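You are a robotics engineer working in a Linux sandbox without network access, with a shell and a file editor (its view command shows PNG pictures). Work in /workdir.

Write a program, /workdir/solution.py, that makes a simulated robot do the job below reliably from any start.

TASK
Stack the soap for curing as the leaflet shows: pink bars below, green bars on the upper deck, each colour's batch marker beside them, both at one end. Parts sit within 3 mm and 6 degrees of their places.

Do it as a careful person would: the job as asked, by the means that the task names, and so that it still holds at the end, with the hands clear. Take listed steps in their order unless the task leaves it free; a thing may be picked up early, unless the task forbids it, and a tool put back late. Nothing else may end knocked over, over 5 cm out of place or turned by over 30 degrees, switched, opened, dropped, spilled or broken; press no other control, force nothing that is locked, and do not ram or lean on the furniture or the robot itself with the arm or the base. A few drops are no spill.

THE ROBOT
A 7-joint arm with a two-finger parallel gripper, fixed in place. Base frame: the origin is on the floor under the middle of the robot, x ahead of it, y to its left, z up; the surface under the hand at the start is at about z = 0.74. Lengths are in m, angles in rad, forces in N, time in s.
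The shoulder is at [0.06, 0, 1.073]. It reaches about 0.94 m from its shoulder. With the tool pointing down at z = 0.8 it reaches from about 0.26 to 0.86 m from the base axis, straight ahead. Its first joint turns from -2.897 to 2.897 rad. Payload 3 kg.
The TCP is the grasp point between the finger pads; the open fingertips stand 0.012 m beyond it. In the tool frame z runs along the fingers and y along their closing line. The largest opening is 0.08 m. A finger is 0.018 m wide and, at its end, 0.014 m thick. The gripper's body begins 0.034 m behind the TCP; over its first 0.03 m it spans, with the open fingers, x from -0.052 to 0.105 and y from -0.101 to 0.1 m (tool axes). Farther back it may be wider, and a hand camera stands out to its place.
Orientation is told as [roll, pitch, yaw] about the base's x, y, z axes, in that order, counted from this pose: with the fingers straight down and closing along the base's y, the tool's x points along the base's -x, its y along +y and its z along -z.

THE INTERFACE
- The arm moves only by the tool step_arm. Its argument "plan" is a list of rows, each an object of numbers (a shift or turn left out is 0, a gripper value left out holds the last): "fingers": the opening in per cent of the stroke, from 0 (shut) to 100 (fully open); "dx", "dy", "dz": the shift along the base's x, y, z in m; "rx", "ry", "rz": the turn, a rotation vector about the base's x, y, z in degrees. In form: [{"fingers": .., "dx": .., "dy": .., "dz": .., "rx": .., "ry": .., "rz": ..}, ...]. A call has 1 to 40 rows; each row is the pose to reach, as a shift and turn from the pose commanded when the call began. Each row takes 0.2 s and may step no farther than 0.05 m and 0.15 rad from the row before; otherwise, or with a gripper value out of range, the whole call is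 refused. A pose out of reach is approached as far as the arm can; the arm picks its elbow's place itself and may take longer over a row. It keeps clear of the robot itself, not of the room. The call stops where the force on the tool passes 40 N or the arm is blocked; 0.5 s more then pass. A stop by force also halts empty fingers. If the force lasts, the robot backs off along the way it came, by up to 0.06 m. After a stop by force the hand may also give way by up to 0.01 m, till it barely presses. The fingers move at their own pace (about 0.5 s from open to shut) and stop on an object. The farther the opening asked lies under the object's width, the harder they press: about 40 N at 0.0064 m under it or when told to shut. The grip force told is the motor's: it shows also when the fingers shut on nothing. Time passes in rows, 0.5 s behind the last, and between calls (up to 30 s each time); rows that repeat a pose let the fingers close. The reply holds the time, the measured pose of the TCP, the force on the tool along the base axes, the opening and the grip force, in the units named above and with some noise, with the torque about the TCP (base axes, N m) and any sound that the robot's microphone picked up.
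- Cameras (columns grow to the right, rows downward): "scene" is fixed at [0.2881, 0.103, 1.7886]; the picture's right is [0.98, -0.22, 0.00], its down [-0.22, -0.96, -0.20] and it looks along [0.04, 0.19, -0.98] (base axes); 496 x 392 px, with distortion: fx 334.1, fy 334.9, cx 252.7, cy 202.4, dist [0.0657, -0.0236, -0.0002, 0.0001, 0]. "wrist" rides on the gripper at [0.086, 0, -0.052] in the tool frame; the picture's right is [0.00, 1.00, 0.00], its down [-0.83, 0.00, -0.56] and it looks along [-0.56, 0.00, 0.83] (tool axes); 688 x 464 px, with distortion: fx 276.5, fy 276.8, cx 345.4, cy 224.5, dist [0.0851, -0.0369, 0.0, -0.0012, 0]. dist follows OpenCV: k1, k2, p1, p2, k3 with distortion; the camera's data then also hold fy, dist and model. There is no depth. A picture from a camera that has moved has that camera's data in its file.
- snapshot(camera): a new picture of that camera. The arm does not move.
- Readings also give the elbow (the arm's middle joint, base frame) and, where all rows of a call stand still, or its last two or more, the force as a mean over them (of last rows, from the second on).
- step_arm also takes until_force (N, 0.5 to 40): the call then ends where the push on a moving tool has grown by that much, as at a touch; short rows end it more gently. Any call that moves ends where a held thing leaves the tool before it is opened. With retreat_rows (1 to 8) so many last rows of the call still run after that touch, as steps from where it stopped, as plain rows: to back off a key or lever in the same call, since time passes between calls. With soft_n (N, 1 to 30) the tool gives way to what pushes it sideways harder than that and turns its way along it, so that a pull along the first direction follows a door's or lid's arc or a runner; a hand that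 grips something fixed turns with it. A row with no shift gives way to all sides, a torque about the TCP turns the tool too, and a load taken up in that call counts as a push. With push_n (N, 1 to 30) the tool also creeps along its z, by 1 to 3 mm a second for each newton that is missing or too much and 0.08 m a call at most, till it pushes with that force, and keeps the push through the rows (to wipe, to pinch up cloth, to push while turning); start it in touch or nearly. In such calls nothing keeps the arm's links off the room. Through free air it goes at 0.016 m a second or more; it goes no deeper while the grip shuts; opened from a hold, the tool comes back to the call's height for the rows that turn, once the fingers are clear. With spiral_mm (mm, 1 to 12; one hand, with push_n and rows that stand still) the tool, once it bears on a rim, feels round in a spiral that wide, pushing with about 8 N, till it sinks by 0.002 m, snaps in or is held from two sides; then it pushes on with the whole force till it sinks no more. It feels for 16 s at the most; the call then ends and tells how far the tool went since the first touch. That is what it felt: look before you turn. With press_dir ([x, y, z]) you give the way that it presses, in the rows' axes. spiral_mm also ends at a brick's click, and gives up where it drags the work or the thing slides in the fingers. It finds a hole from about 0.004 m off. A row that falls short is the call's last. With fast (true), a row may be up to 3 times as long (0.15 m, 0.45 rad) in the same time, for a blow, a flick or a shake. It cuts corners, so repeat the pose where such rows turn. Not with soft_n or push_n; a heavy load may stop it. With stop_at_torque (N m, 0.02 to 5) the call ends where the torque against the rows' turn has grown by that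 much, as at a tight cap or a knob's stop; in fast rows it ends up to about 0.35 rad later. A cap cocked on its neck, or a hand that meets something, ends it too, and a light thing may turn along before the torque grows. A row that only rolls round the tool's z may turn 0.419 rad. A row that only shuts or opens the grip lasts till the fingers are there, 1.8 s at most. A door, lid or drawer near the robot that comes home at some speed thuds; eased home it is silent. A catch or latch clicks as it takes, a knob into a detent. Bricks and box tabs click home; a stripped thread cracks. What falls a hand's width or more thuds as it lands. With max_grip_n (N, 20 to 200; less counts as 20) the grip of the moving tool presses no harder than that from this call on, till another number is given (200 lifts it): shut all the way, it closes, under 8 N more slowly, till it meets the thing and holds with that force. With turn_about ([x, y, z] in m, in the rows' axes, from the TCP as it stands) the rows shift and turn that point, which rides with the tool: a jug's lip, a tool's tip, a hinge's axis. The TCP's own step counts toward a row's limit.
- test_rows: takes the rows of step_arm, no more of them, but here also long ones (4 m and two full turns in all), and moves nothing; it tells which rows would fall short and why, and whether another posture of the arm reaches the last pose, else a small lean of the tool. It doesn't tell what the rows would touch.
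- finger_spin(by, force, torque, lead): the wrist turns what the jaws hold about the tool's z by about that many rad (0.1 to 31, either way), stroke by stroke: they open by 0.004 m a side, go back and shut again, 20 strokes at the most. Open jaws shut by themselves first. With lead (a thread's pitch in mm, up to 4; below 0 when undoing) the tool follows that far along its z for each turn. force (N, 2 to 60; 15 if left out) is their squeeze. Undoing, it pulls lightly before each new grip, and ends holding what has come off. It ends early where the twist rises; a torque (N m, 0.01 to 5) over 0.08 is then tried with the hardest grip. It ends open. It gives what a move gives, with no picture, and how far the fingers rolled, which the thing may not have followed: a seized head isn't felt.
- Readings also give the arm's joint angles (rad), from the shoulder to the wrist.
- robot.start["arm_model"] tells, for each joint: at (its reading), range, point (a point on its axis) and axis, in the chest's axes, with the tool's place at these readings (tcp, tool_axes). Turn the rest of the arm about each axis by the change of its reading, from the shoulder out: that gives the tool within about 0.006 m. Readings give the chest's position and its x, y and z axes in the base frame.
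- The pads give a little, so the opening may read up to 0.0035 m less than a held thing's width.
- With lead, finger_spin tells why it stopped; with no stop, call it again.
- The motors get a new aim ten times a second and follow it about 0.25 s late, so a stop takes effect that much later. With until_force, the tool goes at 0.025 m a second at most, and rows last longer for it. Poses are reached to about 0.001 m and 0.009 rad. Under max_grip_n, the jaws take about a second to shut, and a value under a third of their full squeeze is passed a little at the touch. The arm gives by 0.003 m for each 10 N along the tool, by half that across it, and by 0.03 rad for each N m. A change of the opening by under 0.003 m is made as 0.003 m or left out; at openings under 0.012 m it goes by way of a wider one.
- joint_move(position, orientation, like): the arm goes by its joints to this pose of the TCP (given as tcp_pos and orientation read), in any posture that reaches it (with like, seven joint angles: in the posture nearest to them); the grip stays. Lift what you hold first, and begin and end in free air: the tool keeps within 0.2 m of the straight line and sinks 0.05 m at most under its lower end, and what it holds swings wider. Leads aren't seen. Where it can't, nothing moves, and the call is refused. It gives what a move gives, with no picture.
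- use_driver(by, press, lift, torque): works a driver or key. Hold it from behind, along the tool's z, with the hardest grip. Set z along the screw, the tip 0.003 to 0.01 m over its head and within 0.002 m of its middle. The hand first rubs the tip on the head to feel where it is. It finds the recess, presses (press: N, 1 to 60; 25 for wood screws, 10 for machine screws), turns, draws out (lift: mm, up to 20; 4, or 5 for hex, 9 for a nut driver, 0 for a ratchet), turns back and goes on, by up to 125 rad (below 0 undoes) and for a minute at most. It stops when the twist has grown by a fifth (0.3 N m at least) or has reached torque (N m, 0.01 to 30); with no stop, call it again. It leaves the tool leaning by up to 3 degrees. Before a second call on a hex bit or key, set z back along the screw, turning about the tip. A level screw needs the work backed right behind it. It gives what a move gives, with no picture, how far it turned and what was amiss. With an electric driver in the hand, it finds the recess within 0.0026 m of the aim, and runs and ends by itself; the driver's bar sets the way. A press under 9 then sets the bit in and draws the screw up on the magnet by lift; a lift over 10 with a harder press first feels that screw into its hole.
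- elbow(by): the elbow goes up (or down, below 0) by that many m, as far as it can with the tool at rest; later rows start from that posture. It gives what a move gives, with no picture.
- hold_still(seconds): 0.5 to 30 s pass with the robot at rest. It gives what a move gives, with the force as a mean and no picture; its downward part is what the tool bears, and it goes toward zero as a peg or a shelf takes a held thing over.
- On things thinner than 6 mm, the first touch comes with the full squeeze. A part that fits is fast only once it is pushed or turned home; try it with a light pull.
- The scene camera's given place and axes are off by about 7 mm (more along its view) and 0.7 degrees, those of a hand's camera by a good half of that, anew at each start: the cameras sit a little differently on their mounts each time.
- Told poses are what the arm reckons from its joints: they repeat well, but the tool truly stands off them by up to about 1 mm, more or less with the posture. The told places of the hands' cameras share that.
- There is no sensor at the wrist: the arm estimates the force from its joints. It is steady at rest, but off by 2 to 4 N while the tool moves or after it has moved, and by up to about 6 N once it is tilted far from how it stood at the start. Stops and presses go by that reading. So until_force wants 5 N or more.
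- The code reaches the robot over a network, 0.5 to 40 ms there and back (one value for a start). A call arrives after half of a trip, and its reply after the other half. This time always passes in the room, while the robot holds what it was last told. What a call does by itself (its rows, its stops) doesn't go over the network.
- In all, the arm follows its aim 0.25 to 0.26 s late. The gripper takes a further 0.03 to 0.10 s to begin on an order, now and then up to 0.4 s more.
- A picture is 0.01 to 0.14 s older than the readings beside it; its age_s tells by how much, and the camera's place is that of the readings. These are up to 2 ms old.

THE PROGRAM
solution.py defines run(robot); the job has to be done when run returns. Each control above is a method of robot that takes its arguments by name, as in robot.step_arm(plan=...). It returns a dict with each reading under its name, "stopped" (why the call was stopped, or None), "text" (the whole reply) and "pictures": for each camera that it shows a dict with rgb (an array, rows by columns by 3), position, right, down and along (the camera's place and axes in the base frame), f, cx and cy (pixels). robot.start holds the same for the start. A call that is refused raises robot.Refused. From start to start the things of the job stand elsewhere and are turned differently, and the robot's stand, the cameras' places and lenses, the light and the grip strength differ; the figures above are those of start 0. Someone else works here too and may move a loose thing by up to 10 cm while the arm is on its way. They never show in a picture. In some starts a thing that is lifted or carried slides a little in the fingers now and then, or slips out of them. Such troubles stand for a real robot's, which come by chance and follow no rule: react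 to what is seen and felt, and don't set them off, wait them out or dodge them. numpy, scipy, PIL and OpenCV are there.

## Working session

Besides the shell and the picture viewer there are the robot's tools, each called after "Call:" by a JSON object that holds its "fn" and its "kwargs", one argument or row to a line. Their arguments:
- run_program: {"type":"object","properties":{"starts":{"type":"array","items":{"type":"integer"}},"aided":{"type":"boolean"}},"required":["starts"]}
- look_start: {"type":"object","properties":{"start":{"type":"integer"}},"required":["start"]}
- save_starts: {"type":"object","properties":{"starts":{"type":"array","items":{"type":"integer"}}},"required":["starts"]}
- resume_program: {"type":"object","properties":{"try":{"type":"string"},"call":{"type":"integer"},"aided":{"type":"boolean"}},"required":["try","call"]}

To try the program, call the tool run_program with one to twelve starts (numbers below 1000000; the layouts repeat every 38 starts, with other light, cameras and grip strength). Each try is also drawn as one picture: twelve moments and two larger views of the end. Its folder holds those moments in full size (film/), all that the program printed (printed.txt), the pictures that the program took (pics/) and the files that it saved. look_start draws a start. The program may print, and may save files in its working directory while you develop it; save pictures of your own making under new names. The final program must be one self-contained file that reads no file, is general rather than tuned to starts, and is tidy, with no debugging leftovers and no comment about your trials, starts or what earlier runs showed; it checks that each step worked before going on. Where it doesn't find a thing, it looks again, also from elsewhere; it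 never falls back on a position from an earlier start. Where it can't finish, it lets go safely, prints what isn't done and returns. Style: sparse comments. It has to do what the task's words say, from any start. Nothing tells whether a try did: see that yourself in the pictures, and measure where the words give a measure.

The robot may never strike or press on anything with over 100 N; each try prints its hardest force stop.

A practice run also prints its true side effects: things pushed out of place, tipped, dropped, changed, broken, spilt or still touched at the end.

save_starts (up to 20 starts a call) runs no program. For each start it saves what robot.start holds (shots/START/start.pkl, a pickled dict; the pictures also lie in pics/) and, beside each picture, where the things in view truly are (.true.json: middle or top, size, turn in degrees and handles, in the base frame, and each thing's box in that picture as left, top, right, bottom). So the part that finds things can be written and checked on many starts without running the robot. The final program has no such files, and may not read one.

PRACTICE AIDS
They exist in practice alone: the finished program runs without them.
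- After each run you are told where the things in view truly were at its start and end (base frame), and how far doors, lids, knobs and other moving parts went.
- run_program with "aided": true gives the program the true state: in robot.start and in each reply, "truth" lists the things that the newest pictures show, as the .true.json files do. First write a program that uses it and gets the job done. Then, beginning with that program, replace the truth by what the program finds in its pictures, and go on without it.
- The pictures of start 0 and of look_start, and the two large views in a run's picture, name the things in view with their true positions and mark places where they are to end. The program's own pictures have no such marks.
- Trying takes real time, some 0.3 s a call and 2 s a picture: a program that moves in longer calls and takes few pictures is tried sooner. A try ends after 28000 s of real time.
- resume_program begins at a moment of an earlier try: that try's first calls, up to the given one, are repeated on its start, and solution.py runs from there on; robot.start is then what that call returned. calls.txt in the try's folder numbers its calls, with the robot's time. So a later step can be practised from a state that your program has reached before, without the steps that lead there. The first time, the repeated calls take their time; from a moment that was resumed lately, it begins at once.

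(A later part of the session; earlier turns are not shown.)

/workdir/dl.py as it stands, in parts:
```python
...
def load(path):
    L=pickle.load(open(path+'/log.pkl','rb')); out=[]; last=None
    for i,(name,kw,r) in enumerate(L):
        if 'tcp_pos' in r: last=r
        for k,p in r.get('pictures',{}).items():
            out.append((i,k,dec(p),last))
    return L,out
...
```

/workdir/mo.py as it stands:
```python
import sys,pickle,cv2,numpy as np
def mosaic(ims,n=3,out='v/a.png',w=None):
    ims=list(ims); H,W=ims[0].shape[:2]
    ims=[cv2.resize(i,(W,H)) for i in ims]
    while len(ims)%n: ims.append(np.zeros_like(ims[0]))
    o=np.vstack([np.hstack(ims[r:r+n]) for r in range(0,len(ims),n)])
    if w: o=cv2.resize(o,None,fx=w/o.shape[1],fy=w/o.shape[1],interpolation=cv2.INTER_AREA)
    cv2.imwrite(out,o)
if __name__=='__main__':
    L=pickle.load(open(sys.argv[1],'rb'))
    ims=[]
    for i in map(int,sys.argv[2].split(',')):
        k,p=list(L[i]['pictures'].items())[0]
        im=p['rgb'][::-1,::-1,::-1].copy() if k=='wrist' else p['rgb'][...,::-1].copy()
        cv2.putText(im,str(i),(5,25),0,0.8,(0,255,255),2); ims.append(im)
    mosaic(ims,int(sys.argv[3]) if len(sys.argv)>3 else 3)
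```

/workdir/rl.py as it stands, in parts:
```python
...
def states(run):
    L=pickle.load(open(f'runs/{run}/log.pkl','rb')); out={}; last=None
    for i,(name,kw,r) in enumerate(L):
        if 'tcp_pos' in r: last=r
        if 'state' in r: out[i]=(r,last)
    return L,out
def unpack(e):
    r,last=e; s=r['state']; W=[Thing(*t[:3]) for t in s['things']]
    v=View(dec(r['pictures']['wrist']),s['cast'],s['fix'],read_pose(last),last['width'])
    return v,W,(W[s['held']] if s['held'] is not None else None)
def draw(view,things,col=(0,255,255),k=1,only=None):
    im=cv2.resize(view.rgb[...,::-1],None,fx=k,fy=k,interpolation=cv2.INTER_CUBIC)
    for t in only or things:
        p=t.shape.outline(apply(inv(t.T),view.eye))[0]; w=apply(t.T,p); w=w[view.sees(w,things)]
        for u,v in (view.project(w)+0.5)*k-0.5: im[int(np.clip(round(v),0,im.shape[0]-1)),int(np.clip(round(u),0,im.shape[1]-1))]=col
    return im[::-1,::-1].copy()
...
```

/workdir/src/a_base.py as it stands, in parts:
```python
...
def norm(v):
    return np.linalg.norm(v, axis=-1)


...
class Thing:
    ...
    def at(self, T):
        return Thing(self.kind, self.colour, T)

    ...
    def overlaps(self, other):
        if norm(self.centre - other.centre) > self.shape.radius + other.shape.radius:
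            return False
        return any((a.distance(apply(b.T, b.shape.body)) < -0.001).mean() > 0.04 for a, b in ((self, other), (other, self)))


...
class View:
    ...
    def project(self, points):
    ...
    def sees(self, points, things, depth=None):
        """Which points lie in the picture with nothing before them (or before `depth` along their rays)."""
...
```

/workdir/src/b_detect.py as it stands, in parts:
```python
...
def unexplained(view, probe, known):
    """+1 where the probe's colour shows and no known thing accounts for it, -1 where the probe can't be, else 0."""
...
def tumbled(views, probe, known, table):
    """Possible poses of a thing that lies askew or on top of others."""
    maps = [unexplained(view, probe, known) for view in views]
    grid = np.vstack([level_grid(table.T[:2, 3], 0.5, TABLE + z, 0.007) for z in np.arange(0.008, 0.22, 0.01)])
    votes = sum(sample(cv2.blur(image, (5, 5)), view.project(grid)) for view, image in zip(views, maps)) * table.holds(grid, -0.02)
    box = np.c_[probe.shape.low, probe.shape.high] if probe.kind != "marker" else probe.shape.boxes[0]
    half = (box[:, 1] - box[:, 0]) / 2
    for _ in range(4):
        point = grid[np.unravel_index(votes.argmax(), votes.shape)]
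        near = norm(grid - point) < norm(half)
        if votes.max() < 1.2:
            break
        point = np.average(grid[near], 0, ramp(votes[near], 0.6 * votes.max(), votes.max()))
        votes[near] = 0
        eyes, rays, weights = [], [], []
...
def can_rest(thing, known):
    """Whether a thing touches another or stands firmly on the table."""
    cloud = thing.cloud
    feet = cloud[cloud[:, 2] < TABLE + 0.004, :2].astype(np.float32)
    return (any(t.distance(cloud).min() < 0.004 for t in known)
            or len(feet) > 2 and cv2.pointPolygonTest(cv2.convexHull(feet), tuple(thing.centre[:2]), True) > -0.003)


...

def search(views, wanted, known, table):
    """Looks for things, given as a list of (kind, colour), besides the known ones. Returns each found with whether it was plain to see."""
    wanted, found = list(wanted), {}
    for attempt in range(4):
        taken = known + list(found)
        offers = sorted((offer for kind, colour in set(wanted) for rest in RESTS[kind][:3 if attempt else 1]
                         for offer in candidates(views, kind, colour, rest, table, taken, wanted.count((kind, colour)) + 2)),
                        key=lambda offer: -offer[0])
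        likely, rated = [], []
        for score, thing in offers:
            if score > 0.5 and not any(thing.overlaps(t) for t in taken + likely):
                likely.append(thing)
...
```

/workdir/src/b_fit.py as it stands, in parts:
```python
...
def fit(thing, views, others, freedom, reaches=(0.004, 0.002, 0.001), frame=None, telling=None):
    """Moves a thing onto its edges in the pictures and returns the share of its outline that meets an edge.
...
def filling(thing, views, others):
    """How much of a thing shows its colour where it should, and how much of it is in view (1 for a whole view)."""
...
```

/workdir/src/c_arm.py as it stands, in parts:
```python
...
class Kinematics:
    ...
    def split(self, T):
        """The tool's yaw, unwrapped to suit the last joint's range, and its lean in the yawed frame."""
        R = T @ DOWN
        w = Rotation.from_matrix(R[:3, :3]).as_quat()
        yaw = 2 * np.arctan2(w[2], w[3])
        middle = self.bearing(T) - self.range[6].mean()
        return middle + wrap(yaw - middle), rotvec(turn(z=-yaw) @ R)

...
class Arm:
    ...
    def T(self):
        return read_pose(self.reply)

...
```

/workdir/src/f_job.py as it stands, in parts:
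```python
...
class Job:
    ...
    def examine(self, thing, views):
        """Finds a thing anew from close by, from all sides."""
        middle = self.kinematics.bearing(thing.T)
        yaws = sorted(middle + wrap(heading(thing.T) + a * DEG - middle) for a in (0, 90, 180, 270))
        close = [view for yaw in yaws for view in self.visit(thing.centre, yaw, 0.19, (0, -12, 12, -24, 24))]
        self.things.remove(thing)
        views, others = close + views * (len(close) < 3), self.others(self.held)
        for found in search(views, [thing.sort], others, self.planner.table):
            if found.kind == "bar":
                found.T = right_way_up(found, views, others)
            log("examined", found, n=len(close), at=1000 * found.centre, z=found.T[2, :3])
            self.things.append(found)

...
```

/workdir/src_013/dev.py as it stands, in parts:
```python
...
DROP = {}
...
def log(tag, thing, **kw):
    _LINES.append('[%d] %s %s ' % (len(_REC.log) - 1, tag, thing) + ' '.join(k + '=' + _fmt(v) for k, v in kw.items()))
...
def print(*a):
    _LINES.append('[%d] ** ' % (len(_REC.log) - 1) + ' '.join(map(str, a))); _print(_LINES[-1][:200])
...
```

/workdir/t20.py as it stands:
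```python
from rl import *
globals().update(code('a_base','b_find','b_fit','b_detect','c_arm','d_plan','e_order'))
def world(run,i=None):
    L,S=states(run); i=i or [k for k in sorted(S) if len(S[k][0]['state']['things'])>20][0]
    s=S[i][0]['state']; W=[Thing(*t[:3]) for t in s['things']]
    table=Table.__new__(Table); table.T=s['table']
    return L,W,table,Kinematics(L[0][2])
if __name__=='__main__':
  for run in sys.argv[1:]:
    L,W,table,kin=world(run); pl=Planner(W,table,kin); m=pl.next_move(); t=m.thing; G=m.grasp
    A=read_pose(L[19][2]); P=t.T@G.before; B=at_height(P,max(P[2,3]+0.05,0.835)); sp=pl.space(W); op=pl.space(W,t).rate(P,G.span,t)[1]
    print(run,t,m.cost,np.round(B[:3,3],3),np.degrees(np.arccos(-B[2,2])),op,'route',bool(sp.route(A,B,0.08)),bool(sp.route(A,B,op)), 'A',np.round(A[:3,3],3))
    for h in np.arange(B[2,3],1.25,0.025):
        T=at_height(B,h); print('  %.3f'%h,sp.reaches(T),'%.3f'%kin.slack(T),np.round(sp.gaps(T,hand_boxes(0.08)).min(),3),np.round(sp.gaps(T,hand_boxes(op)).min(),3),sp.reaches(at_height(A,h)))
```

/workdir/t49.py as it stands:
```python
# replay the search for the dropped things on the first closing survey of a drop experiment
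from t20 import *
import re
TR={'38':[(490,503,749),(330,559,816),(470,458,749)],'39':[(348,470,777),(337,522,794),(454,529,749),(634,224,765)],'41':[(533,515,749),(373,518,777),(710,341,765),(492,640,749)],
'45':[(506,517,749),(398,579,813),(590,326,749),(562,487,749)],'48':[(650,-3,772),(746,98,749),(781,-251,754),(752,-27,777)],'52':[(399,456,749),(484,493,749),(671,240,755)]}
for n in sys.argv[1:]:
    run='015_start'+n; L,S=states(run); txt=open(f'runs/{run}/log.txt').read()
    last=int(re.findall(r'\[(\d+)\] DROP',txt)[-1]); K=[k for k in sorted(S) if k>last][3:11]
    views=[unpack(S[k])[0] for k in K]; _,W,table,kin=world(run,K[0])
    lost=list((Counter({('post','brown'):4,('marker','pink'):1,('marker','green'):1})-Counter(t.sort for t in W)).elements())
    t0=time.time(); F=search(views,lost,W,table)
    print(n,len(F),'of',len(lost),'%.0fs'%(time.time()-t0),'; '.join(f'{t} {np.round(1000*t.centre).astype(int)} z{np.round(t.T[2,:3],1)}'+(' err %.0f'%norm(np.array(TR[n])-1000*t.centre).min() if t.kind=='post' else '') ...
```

```bash
cd /workdir; python - <<'E'
p='src/b_detect.py'; s=open(p).read()
s=s.replace('''    box = np.c_[probe.shape.low, probe.shape.high] if probe.kind != "marker" else probe.shape.boxes[0]
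''','''    box = np.c_[probe.shape.low, probe.shape.high] if len(probe.shape.holes) else probe.shape.boxes[0]
''')
s=s.replace('''def search(views, wanted, known, table):
    """Looks for things, given as a list of (kind, colour), besides the known ones. Returns each found with whether it was plain to see."""
    wanted, found = list(wanted), {}
    for attempt in range(4):''','''def search(views, wanted, known, table, attempts=range(4)):
    """Looks for things, given as (kind, colour), besides the known ones. Returns each found with whether it was plain to see.

    The attempts go from standing things (0) to lying ones (1) and to any pose (from 2 on).
    """
    wanted, found = list(wanted), {}
    for attempt in attempts:''')
open(p,'w').write(s)
p='src/f_job.py'; s=open(p).read()
s=s.replace("search(views, [thing.sort], others, self.planner.table):","search(views, [thing.sort], others, self.planner.table, (2,)):")
open(p,'w').write(s)
E
cat > t50.py <<'E'
# examine-like search for each truly known dropped post with the nearest logged views
from t20 import *
import re
from mo import mosaic
exec(open('t49.py').read().split('\n',3)[3].split('for n in')[0])
tiles=[]
for n in sys.argv[2:]:
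    run='015_start'+n; L,S=states(run); txt=open(f'runs/{run}/log.txt').read()
    last=int(re.findall(r'\[(\d+)\] DROP',txt)[-1]); K=[k for k in sorted(S) if k>last][3:]
    V=[unpack(S[k])[0] for k in K]; _,W,table,kin=world(run,K[0])
    lost=list((Counter({('post','brown'):4,('marker','pink'):1,('marker','green'):1})-Counter(t.sort for t in W)).elements())
    if not os.path.exists(f'/tmp/f{n}.pkl'): pickle.dump([(t.kind,t.colour,t.T) for t in search(V[:8],lost,W,table)],open(f'/tmp/f{n}.pkl','wb'))
    F=[Thing(*t) for t in pickle.load(open(f'/tmp/f{n}.pkl','rb'))]
    for p in np.array(TR[n])/1000:
        if p[2]<0.7495 and n!='52': continue
        others=W+[t for t in F if t.kind!='post' or norm(t.centre-p)>0.03]
        C=[]
        for v in sorted(V,key=lambda v:norm(v.eye-p)):
            if v.sees(p[None]+(0,0,0.012),others)[0] and all(norm(v.eye-c.eye)>0.08 for c in C): C.append(v)
        C=C[:4]; t0=time.time(); R=list(search(C,[('post','brown')],others,table,(2,)))
        print(n,p,[round(norm(c.eye-p),2) for c in C],*[f'{np.round(1000*(t.centre-p))} z{np.round(t.T[2,:3],2)} sup %.2f fill %.2f'%(fit(t.at(t.T),C,others,[0.0002]*6),filling(t,C,others)[0]) for t in R],'%.0fs'%(time.time()-t0),flush=True)
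        for v in C[:2]:
            im=draw(v,others+R,k=2,only=R or others[:1])[::-1,::-1]; u,w=np.clip(2*v.project(p),(190,150),(1376-190,928-150)).astype(int); tiles.append(im[w-150:w+150,u-190:u+190][::-1,::-1])
pickle.dump(tiles,open(sys.argv[1],'wb'))
E
export OMP_NUM_THREADS=1 OPENBLAS_NUM_THREADS=1; python t50.py /tmp/a.pkl 38 39 41 & python t50.py /tmp/b.pkl 45 48 52; wait; python -c "
import pickle; from mo import mosaic
mosaic(pickle.load(open('/tmp/a.pkl','rb'))+pickle.load(open('/tmp/b.pkl','rb')),4)"
```

```text
38 [0.33  0.559 0.816] [np.float64(0.2), np.float64(0.22), np.float64(0.22), np.float64(0.23)] 3s
45 [0.398 0.579 0.813] [np.float64(0.17), np.float64(0.18), np.float64(0.21), np.float64(0.21)] [-1. -1. -0.] z[-0.58 -0.   -0.81] sup 0.86 fill 0.83 4s
39 [0.348 0.47  0.777] [np.float64(0.16), np.float64(0.22), np.float64(0.22), np.float64(0.23)] [0. 1. 1.] z[-1. -0. -0.] sup 0.85 fill 0.73 4s
39 [0.337 0.522 0.794] [np.float64(0.16), np.float64(0.19), np.float64(0.21), np.float64(0.22)] [ 0.  1. -0.] z[-0.76  0.    0.65] sup 0.86 fill 0.81 4s
39 [0.634 0.224 0.765] [np.float64(0.19), np.float64(0.2), np.float64(0.21), np.float64(0.22)] [ 0.  0. -0.] z[-0.94 -0.    0.34] sup 0.84 fill 0.89 3s
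48 [ 0.65  -0.003  0.772] [np.float64(0.2), np.float64(0.2), np.float64(0.2), np.float64(0.23)] [ 1. -1.  1.] z[-0.99 -0.   -0.16] sup 0.80 fill 0.81 4s
48 [ 0.781 -0.251  0.754] [np.float64(0.19), np.float64(0.23), np.float64(0.23), np.float64(0.23)] [ 0. -0.  0.] z[-0.99 -0.    0.12] sup 0.86 fill 0.89 5s
41 [0.373 0.518 0.777] [np.float64(0.18), np.float64(0.22), np.float64(0.23), np.float64(0.23)] [ 1. -1. -3.] z[-1.   -0.   -0.05] sup 0.50 fill 0.61 4s
48 [ 0.752 -0.027  0.777] [np.float64(0.17), np.float64(0.21), np.float64(0.22), np.float64(0.23)] [ 1. -1.  0.] z[-1.  0. -0.] sup 0.85 fill 0.95 4s
41 [0.71  0.341 0.765] [np.float64(0.21), np.float64(0.21), np.float64(0.23), np.float64(0.23)] [-1. -1. -0.] z[-1.  0.  0.] sup 0.90 fill 0.88 4s
52 [0.399 0.456 0.749] [np.float64(0.19), np.float64(0.2), np.float64(0.21), np.float64(0.22)] [0. 1. 1.] z[-1. -0. -0.] sup 0.83 fill 0.76 4s
52 [0.484 0.493 0.749] [np.float64(0.19), np.float64(0.2), np.float64(0.22), np.float64(0.22)] [0. 0. 0.] z[-1.  0.  0.] sup 0.89 fill 0.75 3s
52 [0.671 0.24  0.755] [np.float64(0.19), np.float64(0.22), np.float64(0.22), np.float64(0.22)] [-0.  0. -0.] z[-0.99 -0.    0.13] sup 0.91 fill 0.85 4s
```

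```bash
cd /workdir; cat > t51.py <<'E'
from t20 import *
import re
from mo import mosaic
tiles=[]
for n,p in (('38',(0.33,0.559,0.816)),('41',(0.373,0.518,0.777))):
    p=np.array(p); run='015_start'+n; L,S=states(run); txt=open(f'runs/{run}/log.txt').read()
    last=int(re.findall(r'\[(\d+)\] DROP',txt)[-1]); K=[k for k in sorted(S) if k>last][3:]
    V=[unpack(S[k])[0] for k in K]; _,W,table,kin=world(run,K[0]); F=[Thing(*t) for t in pickle.load(open(f'/tmp/f{n}.pkl','rb'))]
    others=W+[t for t in F if t.kind!='post' or norm(t.centre-p)>0.03]; C=[]
    for v in sorted(V,key=lambda v:norm(v.eye-p)):
        if v.sees(p[None]+(0,0,0.012),others)[0] and all(norm(v.eye-c.eye)>0.08 for c in C): C.append(v)
    C=C[:4]; pr=Thing('post','brown',None); R=list(tumbled(C,pr,others,table))
    for t in R: print(n,np.round(1000*(t.centre-p)),np.round(t.T[2,:3],2),'%.2f'%fit(t.at(t.T),C,others,[0.0002]*6),np.round(filling(t,C,others),2),can_rest(t,others),[str(o) for o in others if t.overlaps(o)])
    for v in C:
        im=draw(v,others+R[:1],only=R[:1] or others[:1])[::-1,::-1]; m=unexplained(v,pr,others); m=np.dstack([127+127*m]*3).astype(np.uint8)
        u,w=np.clip(v.project(p),(95,95),(688-95,464-95)).astype(int); tiles.append(cv2.resize(np.vstack([a[w-95:w+95,u-95:u+95][::-1,::-1] for a in (im,m)]),None,fx=1.0,fy=1.0))
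mosaic(tiles,8)
E
python t51.py
```

```text
38 [ -1.  -0. -27.] [-0. -0.  1.] 0.84 [0.94 3.65] True ['base']
38 [ -1.  -0. -27.] [-0.  0. -1.] 0.86 [0.92 3.72] True ['base']
38 [ -0.  -0. -23.] [-0. -0. -1.] 0.85 [0.93 3.82] True ['base']
38 [ -0.  -0. -25.] [-0. -0.  1.] 0.87 [0.94 3.7 ] True ['base']
38 [ 193. -286.  -40.] [-0.95 -0.    0.31] 0.67 [0.58 0.93] True []
38 [ 193. -286.  -40.] [-0.95 -0.   -0.31] 0.67 [0.51 0.91] True []
41 [ 1. -1. -3.] [-1.   -0.   -0.05] 0.51 [0.61 3.61] True []
41 [ 1. -1. -3.] [-1.   -0.    0.05] 0.51 [0.65 3.57] True ['base']
41 [ 3. -3. -7.] [-0.99  0.    0.12] 0.50 [0.63 3.57] True ['base']
41 [ 3. -4. -7.] [-0.99 -0.   -0.12] 0.50 [0.62 3.61] True ['base']
41 [-28.  29.  46.] [-0.98 -0.   -0.2 ] 0.18 [0.31 2.  ] True []
41 [-26.  36.  45.] [-0.98  0.    0.22] 0.17 [0.3 2. ] True []
```

View /workdir/v/a.png

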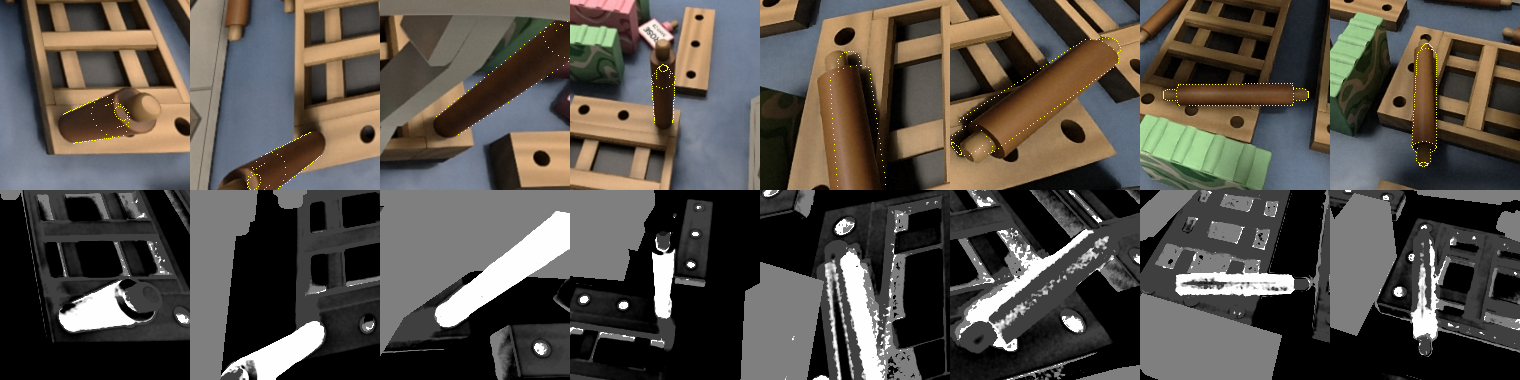

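```bash
cd /workdir; ls; cat build.sh; wc -l src/*.py
```

```text
build.sh
c0.pkl
c1.pkl
cal0.py
cam.py
carries.py
col0.py
dl.py
drop.py
drops.pkl
lib0.py
m2.py
m3.py
m4.py
m5.py
meas.py
mkw.py
mo.py
pics
rec.py
rec.txt
rl.py
runs
shots
sim.py
solution.py
src
src_013
start0
t1.py
t10.py
t11.py
t12.py
t13.py
t14.py
t15.py
t16.py
t17.py
t18.py
t19.py
t2.py
t20.py
t21.py
t22.py
t23.py
t24.py
t25.py
t26.py
t27.py
t28.py
t3.py
t30.py
t31.py
t32.py
t33.py
t34.py
t35.py
t36.py
t37.py
t38.py
t39.py
t4.py
t40.py
t41.py
t42.py
t43.py
t44.py
t45.py
t46.py
t47.py
t48.py
t49.py
t5.py
t50.py
t51.py
t6.py
t7.py
t8.py
t9.py
tl.py
v
worlds.pkl
x4.npy
cd /workdir/src; cat a_base.py b_find.py b_fit.py b_detect.py c_arm.py d_plan.py e_order.py f_job.py dev.py > ../solution.py; cd ..; python -c "import ast;ast.parse(open('solution.py').read())"; python -m pyflakes solution.py 2>/dev/null | head
   416 src/a_base.py
   230 src/b_detect.py
    98 src/b_find.py
   163 src/b_fit.py
   150 src/c_arm.py
   302 src/d_plan.py
    56 src/dev.py
   146 src/e_order.py
   380 src/f_job.py
    26 src/t_drop.py
    13 src/t_near.py
    15 src/t_reach.py
    25 src/t_survey.py
  2020 total
```

```bash
cd /workdir; cat src/a_base.py src/b_find.py
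```

```text
"""Builds the soap curing stack in the leaflet's order: pink bars and marker, posts, deck, green bars and marker.

Poses are 4x4 matrices in the base frame, lengths in m, angles in rad.
"""
import itertools
from collections import Counter, namedtuple

import cv2
import numpy as np
from scipy import ndimage, sparse
from scipy.optimize import least_squares
from scipy.spatial import cKDTree
from scipy.spatial.transform import Rotation

TABLE = 0.74
DEG = np.pi / 180


class Failure(Exception):
    """The job can't go on."""


class Setback(Exception):
    """A step didn't work out, or things aren't where they were."""


class Misfit(Setback):
    """The held thing sits in the hand otherwise than its move allows."""


# ---------------------------------------------------------------- poses

def shift(x=0.0, y=0.0, z=0.0):
    T = np.eye(4)
    T[:3, 3] = x, y, z
    return T


def turn(x=0.0, y=0.0, z=0.0):
    T = np.eye(4)
    T[:3, :3] = cv2.Rodrigues(np.array([x, y, z], float))[0]
    return T


def step(d):
    return shift(*d[:3]) @ turn(*d[3:])


def inv(T):
    out = np.eye(4)
    out[:3, :3] = T[:3, :3].T
    out[:3, 3] = -T[:3, 3] @ T[:3, :3]
    return out


def apply(T, points):
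    return np.asarray(points) @ T[:3, :3].T + T[:3, 3]


def rotvec(T):
    return Rotation.from_matrix(T[:3, :3]).as_rotvec()


def heading(T):
    return np.arctan2(T[1, 0], T[0, 0])


def wrap(angle):
    return (angle + np.pi) % (2 * np.pi) - np.pi


def at_height(T, z):
    return shift(z=z - T[2, 3]) @ T


def backed(tool, distance):
    """A tool pose drawn back as nearly upward as it can be along its pads."""
    way = (0, 0, 1) - tool[2, 1] * tool[:3, 1]
    return shift(*(distance * way / norm(way))) @ tool


def apart(A, B):
    """Distance and angle between two poses."""
    return norm(A[:3, 3] - B[:3, 3]), np.arccos(np.clip(((A[:3, :3] * B[:3, :3]).sum() - 1) / 2, -1, 1))


def norm(v):
    return np.linalg.norm(v, axis=-1)


def ramp(x, low, high):
    return np.clip((x - low) / (high - low), 0, 1)


DOWN = turn(y=np.pi)


# ---------------------------------------------------------------- shapes

class Solid:
    """A convex solid through rings of vertices (counter-clockwise, from the bottom up)."""

    def __init__(self, rings, sharp=True):
        rings = np.array(rings, float)
        levels, n = rings.shape[:2]
        self.corners = rings.reshape(-1, 3)
        self.centre = self.corners.mean(0)
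        self.swollen = self.corners + 0.004 * np.sign(np.round(self.corners - self.centre, 6))
        after = np.roll(rings, -1, 1)
        normals = np.cross(after[:-1] - rings[:-1], rings[1:] - rings[:-1]).reshape(-1, 3)
        normals = np.vstack([normals / norm(normals)[:, None], [[0, 0, -1], [0, 0, 1]]])
        self.planes = np.c_[normals, -(normals @ self.corners.T).max(1)]
        self.edges = []
        for k, i in itertools.product(range(levels), range(n)):
            below = (k - 1) * n + i if k else -2
            above = k * n + i if k < levels - 1 else -1
            self.edges.append((rings[k, i], after[k, i], below, above, sharp or k in (0, levels - 1)))
            if k < levels - 1:
                self.edges.append((rings[k, i], rings[k + 1, i], above, k * n + (i - 1) % n, sharp))

    def entry(self, eye, rays):
        """Where each ray from the eye enters the solid, in ray lengths; inf where it misses."""
        gap = self.planes[:, :3] @ eye + self.planes[:, 3]
        rate = rays @ self.planes[:, :3].T + 1e-12
        t = -gap / rate
        first = np.where(rate < 0, t, 0).max(1)
        last = np.where(rate > 0, t, np.inf).min(1)
        return np.where(first < last, first, np.inf)


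def rectangle(xs, ys, z):
    x0, x1 = sorted(xs)
    y0, y1 = sorted(ys)
    return [(x0, y0, z), (x1, y0, z), (x1, y1, z), (x0, y1, z)]


def both(half, middle=0.0):
    return middle - half, middle + half


def box(xs, ys, zs):
    return Solid([rectangle(xs, ys, z) for z in sorted(zs)])


def lathe(*profile):
    a = np.arange(20) * np.pi / 10
    return Solid([np.c_[1.006 * r * np.cos(a), 1.006 * r * np.sin(a), np.full(20, z)] for r, z in profile], False)


def spread(a, b, spacing):
    n = max(1, round(norm(np.subtract(b, a)) / spacing))
    return a + np.outer((np.arange(n) + 0.5) / n, np.subtract(b, a))


class Shape:
    """Convex solids, with sample points on their edges (for pictures) and faces (for clearance)."""

    def __init__(self, solids, spacing=0.0025, holes=()):
        self.solids, self.holes = solids, holes
        corners = np.vstack([s.corners for s in solids])
        self.low, self.high = corners.min(0), corners.max(0)
        self.boxes = np.array([np.c_[s.corners.min(0), s.corners.max(0)] for s in solids])
        self.centre = (self.low + self.high) / 2
        self.radius = norm(corners - self.centre).max()
        rows = [(p, (b - a) / norm(b - a), s.centre - p, s.planes[f], s.planes[g], sharp)
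                for s in solids for a, b, f, g, sharp in s.edges for p in spread(a, b, spacing)]
        # Where solids adjoin there is no edge.
        rows = [row for row, gap in zip(rows, self.distance(np.array([r[0] + 3e-4 * np.array([r[3][:3] - r[4][:3], r[4][:3] - r[3][:3]]) for r in rows]).reshape(-1, 3)).reshape(-1, 2).min(1)) if gap > 0]
        for hole, a in itertools.product(holes, np.arange(16) * np.pi / 8):
            out = np.array([np.cos(a), np.sin(a), 0])
            rows.append((hole + 0.0055 * out, (-out[1], out[0], 0), out, (0, 0, 1, 0), (0, 0, -1, 0), True))
        self.points, self.along, self.inward, self.face_a, self.face_b, self.sharp = map(np.array, zip(*rows))
        cells = np.random.default_rng(0).uniform(self.low, self.high, (4000, 3))
        self.body = cells[self.distance(cells) < -0.0015][:150]
        cell = max(0.005, 1.5 * spacing)
        cells = np.array(list(itertools.product(*(np.linspace(a, b, 2 + int((b - a) / cell)) for a, b in zip(self.low, self.high)))))
        cloud = np.vstack([corners, self.points, cells[abs(self.distance(cells) + 0.4 * cell) < 0.5 * cell]])
        self.cloud = cloud[np.unique(np.round(cloud / 0.002), axis=0, return_index=True)[1]]

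    def distance(self, points):
        """Signed distance of points from the shape, a little low off its corners."""
        return np.min([(points @ s.planes[:, :3].T + s.planes[:, 3]).max(1) for s in self.solids], 0)

    def outline(self, eye):
        """Edge points that face the eye: places, directions, inward directions, and which lie on the silhouette."""
        eye = np.append(eye, 1)
        a, b = self.face_a @ eye > 0, self.face_b @ eye > 0
        use = (a != b) | (a & b & self.sharp)
        return self.points[use], self.along[use], self.inward[use], (a != b)[use]


SLOTS = 0.046 * (np.arange(6) - 2.5)
RIDGES = 0.020 * (np.arange(4) - 1.5)
SLOT_DEPTH = 0.008
HOLE_X, HOLE_Y = 0.157, 0.040
HOLES = np.array([(x * HOLE_X, y * HOLE_Y, 0) for x in (-1, 1) for y in (-1, 0, 1)])
PEG, POST_BODY = 0.013, 0.095
DECK_HEIGHT, BASE_HEIGHT, HOLDER_HEIGHT = 0.018, 0.028, 0.016


def rack():
    solids = [Solid([rectangle(both(half, x), both(0.047), z)
                     for half, z in ((0.0085, -SLOT_DEPTH), (0.0085, -0.002), (0.0065, 0))])
              for x in 0.046 * np.arange(-3, 4)]
    for s in (-1, 1):
        solids += [box((s * 0.142, s * 0.172), both(0.055), (-DECK_HEIGHT, 0)),
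                   box(both(0.142), (s * 0.047, s * 0.055), (-DECK_HEIGHT, 0)),
                   box(both(0.142), (s * 0.018, s * 0.032), (-0.014, -SLOT_DEPTH))]
    return Shape(solids, 0.005, HOLES)


# A rack's origin is the middle of its top; every other origin is the middle of the foot, with x across the thickness.
LOW_PEG = lathe((0.003, 0), (0.005, 0.003), (0.005, PEG))
SHAPES = {
    "bar": Shape([box(both(0.013), both(0.044), (0, 0.0655))]
                 + [Solid([rectangle(both(0.012), both(0.004, y), 0.0655), rectangle(both(0.0118), both(0.0015, y), 0.0675)])
                    for y in RIDGES]),
    "marker": Shape([box(both(0.006), both(0.022), (0.021, 0.051)), lathe((0.009, PEG), (0.009, 0.021)), LOW_PEG], 0.0015),
    "post": Shape([lathe((0.009, PEG), (0.009, PEG + POST_BODY)), LOW_PEG,
                   lathe((0.005, PEG + POST_BODY), (0.005, 0.118), (0.003, 0.121))]),
    "base": rack(),
    "deck": rack(),
    "holder": Shape([box(both(0.0675), both(0.020), (0, HOLDER_HEIGHT))], 0.004),
    "leaflet": Shape([Solid([rectangle(both(0.212), (0, 0.195), 0), rectangle(both(0.212), (0.140, 0.144), 0.266)])], 0.008),
}
SHAPES["leaflet"].cloud = SHAPES["leaflet"].cloud * (1.03, 1.03, 1.06) - (0, 0.006, 0)


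class Thing:
    def __init__(self, kind, colour, T):
        self.kind, self.colour, self.T = kind, colour, T
        self.shape = SHAPES[kind]
        self.place = self.pose = None

    def __str__(self):
        return f"{self.colour} {self.kind}" if self.kind in ("bar", "marker") else self.kind

    @property
    def centre(self):
        return apply(self.T, self.shape.centre)

    @property
    def upright(self):
        return self.T[2, 2] > 0.97

    @property
    def cloud(self):
        return apply(self.T, self.shape.cloud)

    @property
    def sort(self):
        return self.kind, self.colour

    @property
    def done(self):
        return self.place is not None and self.place.wants == self.sort

    def at(self, T):
        return Thing(self.kind, self.colour, T)

    def entry(self, eye, rays):
        out = np.full(len(rays), np.inf)
        to = self.centre - eye
        near = to @ to - (rays @ to) ** 2 / (rays ** 2).sum(1) < self.shape.radius ** 2
        if near.any():
            eye, rays = apply(inv(self.T), eye), rays[near] @ self.T[:3, :3]
            out[near] = np.min([s.entry(eye, rays) for s in self.shape.solids], 0)
        return out

    def distance(self, points):
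        return self.shape.distance(apply(inv(self.T), points))

    def overlaps(self, other):
        if norm(self.centre - other.centre) > self.shape.radius + other.shape.radius:
            return False
        return any((a.distance(apply(b.T, b.shape.body)) < -0.001).mean() > 0.04 for a, b in ((self, other), (other, self)))


def finger_solids(opening):
    """Both fingers as the hand camera sees them, slightly enlarged, in the tool frame."""
    levels = ((-0.045, 0.008, 0.027), (-0.022, 0.008, 0.027), (-0.007, 0, 0.0155), (0.0105, 0, 0.0155))
    solids = []
    for s in (-1, 1):
        rings = [rectangle(both(0.0105), (s * (opening / 2 + a - 0.0012), s * (opening / 2 + b)), z) for z, a, b in levels]
        solids += [Solid(rings[k:k + 2]) for k in range(3)]
    return solids


def hand_boxes(opening):
    """The gripper as boxes in the tool frame (rows of x, y and z spans); the first ten are the fingers."""
    w = opening / 2
    steps = ((0, 0.0145, -0.007, 0.012), (0, 0.0163, -0.0105, -0.007), (0, 0.0182, -0.013, -0.0105),
             (0.003, 0.021, -0.018, -0.013), (0.005, 0.026, -0.036, -0.018))
    fingers = [(both(0.009), sorted((s * (w + a), s * (w + b))), (z0, z1)) for s in (-1, 1) for a, b, z0, z1 in steps]
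    return np.array(fingers + [
        (both(0.021), both(0.102), (-0.065, -0.034)), (both(0.032), both(0.104), (-0.130, -0.065)),
        ((-0.053, -0.02), both(0.020), (-0.088, -0.038)), ((0.068, 0.108), both(0.018), (-0.082, -0.038)),
        ((0.02, 0.08), both(0.008), (-0.120, -0.060)), (both(0.05), both(0.05), (-0.300, -0.105)),
        (both(0.045), both(0.095), (-0.165, -0.130))])


# ---------------------------------------------------------------- pictures

def chroma(rgb):
    log = np.log(cv2.GaussianBlur(rgb.astype(np.float32), (0, 0), 0.8) + 6)
    return np.stack([log[..., 0] - log[..., 1], log[..., 2] - log[..., 1]], -1)


def colour_cast(picture):
    values = chroma(picture["rgb"])[picture["rgb"][..., 1] > 50]
    cast = np.array([0.03, -0.08])
    for reach in (0.16, 0.1):
        cast = np.median(np.vstack([values[norm(values - cast) < reach], cast]), 0)
    return cast.astype(np.float32)


class View:
    """A picture with its camera model, the likeness of each pixel to each colour, and the fingers in it."""

    # hue and half its width in degrees, and the saturations between which the likeness rises
    COLOURS = {"pink": (14, 32, 0.09, 0.19), "green": (-140, 38, 0.07, 0.16), "blue": (128, 30, 0.07, 0.16),
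               "wood": (-57, 22, 0.15, 0.26), "brown": (-43, 19, 0.24, 0.36)}

    def __init__(self, picture, cast, fix=np.eye(4), tool=None, opening=None):
        self.rgb = picture["rgb"]
        self.smooth = cv2.GaussianBlur(self.rgb, (0, 0), 0.6)
        u, _, vt = np.linalg.svd(np.array([picture["right"], picture["down"], picture["along"]]).T)
        self.told = shift(*picture["position"])
        self.told[:3, :3] = u @ vt
        self.T = self.told @ fix
        self.f = np.array([picture["f"], picture.get("fy", picture["f"])])
        self.c = np.array([picture["cx"], picture["cy"]])
        self.dist = np.array(picture.get("dist", np.zeros(5)), float)
        self.size = np.array(self.rgb.shape[1::-1])
        self.tool, self.opening = tool, opening
        raw = chroma(self.rgb)
        self.like = self.classify(raw - cast, self.COLOURS)
        self.like["brown"] *= ramp((raw - cast) @ np.float32([1, 0.55]), 0.08, 0.14)
        # Overexposure washes out both the colour and the cast.
        glare = ramp(self.smooth.max(-1).astype(np.float32), 200, 232)
        for name, like in self.classify(2.2 * raw, ("pink", "green")).items():
            self.like[name] = np.maximum(self.like[name], glare * like)
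        self.like["white"] = ramp(norm(raw - cast), 0.2, 0.11) * ramp(self.smooth[..., 1].astype(np.float32), 25, 45)
        self.like["dark"] = ramp(self.smooth.max(-1).astype(np.float32), 42, 26) * (1 - self.like["blue"])
        self.frame = np.ones(self.rgb.shape[:2], np.uint8)
        self.frame[-16:] = tool is None
        self.free = self.frame.copy()
        if tool is not None:
            for solid in finger_solids(opening):
                self.paint(self.free, apply(tool, solid.corners), 0)

    def classify(self, c, names):
        hue, saturation = np.degrees(np.arctan2(c[..., 1], c[..., 0])), norm(c)
        return {name: ramp(abs((hue - h + 180) % 360 - 180), w + 6, w - 6) * ramp(saturation, low, high)
                for name in names for h, w, low, high in [self.COLOURS[name]]}

    @property
    def eye(self):
        return self.T[:3, 3]

    def project(self, points):
        q = (np.asarray(points) - self.eye) @ self.T[:3, :3]
        z = np.maximum(q[..., 2], 1e-4)
        x, y = q[..., 0] / z, q[..., 1] / z
        r = np.minimum(x * x + y * y, 2.6)
        k1, k2, p1, p2, k3 = self.dist
        g = 1 + r * (k1 + r * (k2 + r * k3))
        xc, yc = np.clip(x, -2, 2), np.clip(y, -2, 2)
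        uv = np.stack([x * g + 2 * p1 * xc * yc + p2 * (r + 2 * xc * xc), y * g + p1 * (r + 2 * yc * yc) + 2 * p2 * xc * yc], -1)
        return np.clip(uv * self.f + self.c, -2e4, 2e4)

    def rays(self, uv):
        camera = np.array([[self.f[0], 0, self.c[0]], [0, self.f[1], self.c[1]], [0, 0, 1]])
        xy = cv2.undistortPoints(np.array(uv, float).reshape(-1, 1, 2), camera, self.dist)[:, 0]
        return np.c_[xy, np.ones(len(xy))] @ self.T[:3, :3].T

    def on_level(self, uv, z):
        rays = self.rays(uv)
        return self.eye + rays * ((z - self.eye[2]) / np.minimum(rays[:, 2:], -0.02))

    def paint(self, image, points, value):
        hull = cv2.convexHull(np.round(self.project(points)).astype(np.int32))
        cv2.fillConvexPoly(image, hull, value)

    def hide(self, thing):
        for solid, image in itertools.product(thing.shape.solids, (self.free, self.frame)):
            self.paint(image, apply(thing.T, solid.swollen), 0)

    def likeness(self, thing, uv):
        own = sample(self.like[thing.colour], uv)
        also = {"marker": {"white": 0.7}, "post": {"wood": 0.3, "dark": 0.5}}.get(thing.kind, {})
        return np.max([own] + [weight * sample(self.like[name], uv) for name, weight in also.items()], 0)

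    def sees(self, points, things, depth=None):
        """Which points lie in the picture with nothing before them (or before `depth` along their rays)."""
        uv, local = self.project(points), apply(inv(self.tool), points)
        held = (abs(local[:, 1]) < self.opening / 2 + 0.002) & (local[:, 2] < 0.03) | (local[:, 0] > 0.011)
        keep = np.where(held, sample(self.frame, uv), sample(self.free, uv)) > 0.99
        rays = points[keep] - self.eye
        first = np.min([t.entry(self.eye, rays) for t in things] + [np.full(len(rays), np.inf)], 0)
        keep[keep] = first > (1 if depth is None else depth[keep]) - 0.0008 / norm(rays)
        return keep


def sample(image, uv, method=cv2.INTER_LINEAR):
    if not uv.size:
        return np.zeros(uv.shape[:-1] + image.shape[2:], np.float32)
    grid = np.asarray(uv, np.float32).reshape(-1, uv.shape[-2], 2)
    out = cv2.remap(image, grid, None, method, borderMode=cv2.BORDER_CONSTANT, borderValue=0)
    return out.reshape(uv.shape[:-1] + image.shape[2:]).astype(np.float32)


def level_grid(centre, half, z, cell):
    a = np.arange(-round(half / cell), round(half / cell) + 1) * cell
    x, y = np.meshgrid(centre[0] + a, centre[1] + a)
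    return np.stack([x, y, np.full(x.shape, z)], -1)


# ---------------------------------------------------------------- finding the racks

def table_centre(views):
    for view in views:
        v, u = np.nonzero(cv2.erode((view.like["blue"] * view.free > 0.8).astype(np.uint8), np.ones((3, 3))))
        if len(u) > 500:
            points = view.on_level(np.c_[u, v], TABLE)
            points = points[norm(points[:, :2]) < 1.15]
            if len(points) > 500:
                return np.mean(np.percentile(points, [5, 95], axis=0), 0)
    return None


def best_matches(image, grid, template, half, yaws, count, apart):
    """Best places (score, x, y, yaw) of a pattern, given as a function of x and y, in a level map."""
    cell = grid[0, 1, 0] - grid[0, 0, 0]
    patch = level_grid((0, 0), half, 0, cell)
    scores = np.array([cv2.filter2D(image, -1, template(*apply(turn(z=-yaw), patch).transpose(2, 0, 1)[:2]).astype(np.float32),
                                    borderType=cv2.BORDER_CONSTANT) for yaw in yaws])
    best, which, found = scores.max(0), scores.argmax(0), []
    for _ in range(count):
        i = np.unravel_index(best.argmax(), best.shape)
        found.append((best[i], *grid[i][:2], yaws[which[i]]))
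        best[norm(grid - grid[i]) < apart] = -1
    return found


def rack_pattern(x, y):
    inside = (abs(x) < 0.172) & (abs(y) < 0.055)
    slot = abs(x[..., None] - SLOTS).min(-1) < 0.0135
    gaps = slot & ((abs(y) < 0.015) | (abs(abs(y) - 0.04) < 0.005))
    wood = inside & ~(slot & (abs(y) < 0.047) & (abs(abs(y) - 0.025) > 0.006))
    around = (abs(x) < 0.19) & (abs(y) < 0.073) & ((abs(x) > 0.177) | (abs(y) > 0.061))
    return wood / wood.sum() - 0.6 * gaps / gaps.sum() - 0.4 * around / around.sum()


def find_racks(view, centre, away):
    """The base and the deck on the table, with y pointing roughly along `away`, or None."""
    grid = level_grid(centre, 0.45, TABLE + 0.02, 0.003)
    uv = view.project(grid)
    lit = view.like["wood"] * ramp(view.rgb[..., 0].astype(np.float32), 35, 70)
    found = best_matches(sample(lit, uv), grid, rack_pattern, 0.205, np.arange(0, 180, 2) * DEG, 2, 0.105)
    if found[1][0] < 0.3:
        return None
    poses, blue = [], []
    for _, x, y, yaw in found:
        T = shift(x, y, TABLE) @ turn(z=yaw)
        poses.append(T if T[:2, 1] @ away[:2] > 0 else T @ turn(z=np.pi))
        gaps = np.array([(s + a, b, 0.004) for s in SLOTS for a in (-0.008, 0, 0.008) for b in np.arange(-0.012, 0.013, 0.004)])
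        blue.append(sample(view.like["blue"], view.project(apply(T, gaps))).mean())
    k = int(np.argmin(blue))
    return Thing("base", "wood", poses[k] @ shift(z=BASE_HEIGHT)), Thing("deck", "wood", poses[1 - k] @ shift(z=DECK_HEIGHT))


def find_hole(view, point, reach):
    """The pixel of a dark round hole near a point on a level face, or None."""
    sight = view.eye - point
    grid = level_grid(point, reach + 0.008, point[2], 0.0004)
    uv = view.project(grid)
    if sight[2] < 0.45 * norm(sight) or sample(view.free, uv)[::8, ::8].mean() < 0.9:
        return None
    red = sample(view.rgb, uv, cv2.INTER_CUBIC)[..., 0]
    closed = cv2.morphologyEx(red, cv2.MORPH_CLOSE, cv2.getStructuringElement(cv2.MORPH_ELLIPSE, (37, 37)))
    _, _, stats, centres = cv2.connectedComponentsWithStats((red < 0.57 * closed - 2).astype(np.uint8))
    for (left, top, w, h, area), middle in zip(stats[1:], centres[1:]):
        offset = (middle - len(grid) // 2) * 0.0004
        whole = min(left, top) > 0 and max(left + w, top + h) < len(grid)
        if whole and 380 < area < 800 and abs(w - h) < 5 and 0.7 < area / (w * h) < 0.88 and norm(offset) < reach:
            return view.project(point + np.append(offset, 0))
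    return None


def calibrate(views, racks):
    """Fits the hand camera's mounting error and the racks' poses to their holes. Returns the error as a pose."""
    starts = [r.T for r in racks]

    def use(x):
        for view in views:
            view.T = view.told @ step(x[:6])
        for r, T, d in zip(racks, starts, x[6:].reshape(-1, 3)):
            r.T = T @ shift(d[0], d[1]) @ turn(z=d[2])
        return np.vstack([apply(r.T, HOLES) for r in racks])

    def errors(x):
        holes = use(x)
        return np.concatenate([view.project(holes[k]) - uv for view, k, uv in seen] + [x[:3] / 0.01, x[3:6] / 0.02])

    x = np.zeros(6 + 3 * len(racks))
    for reach in (0.016, 0.007, 0.004):
        holes = use(x)
        seen = [(view, k, uv) for view in views for k, hole in enumerate(holes)
                for uv in [find_hole(view, hole, reach)] if uv is not None]
        if len(seen) < 16:
            return None
        x = least_squares(errors, x, loss="cauchy" if reach < 0.01 else "soft_l1", f_scale=0.5, x_scale=0.001).x
    return step(x[:6]) if np.median(abs(errors(x))) < 0.5 else None
```

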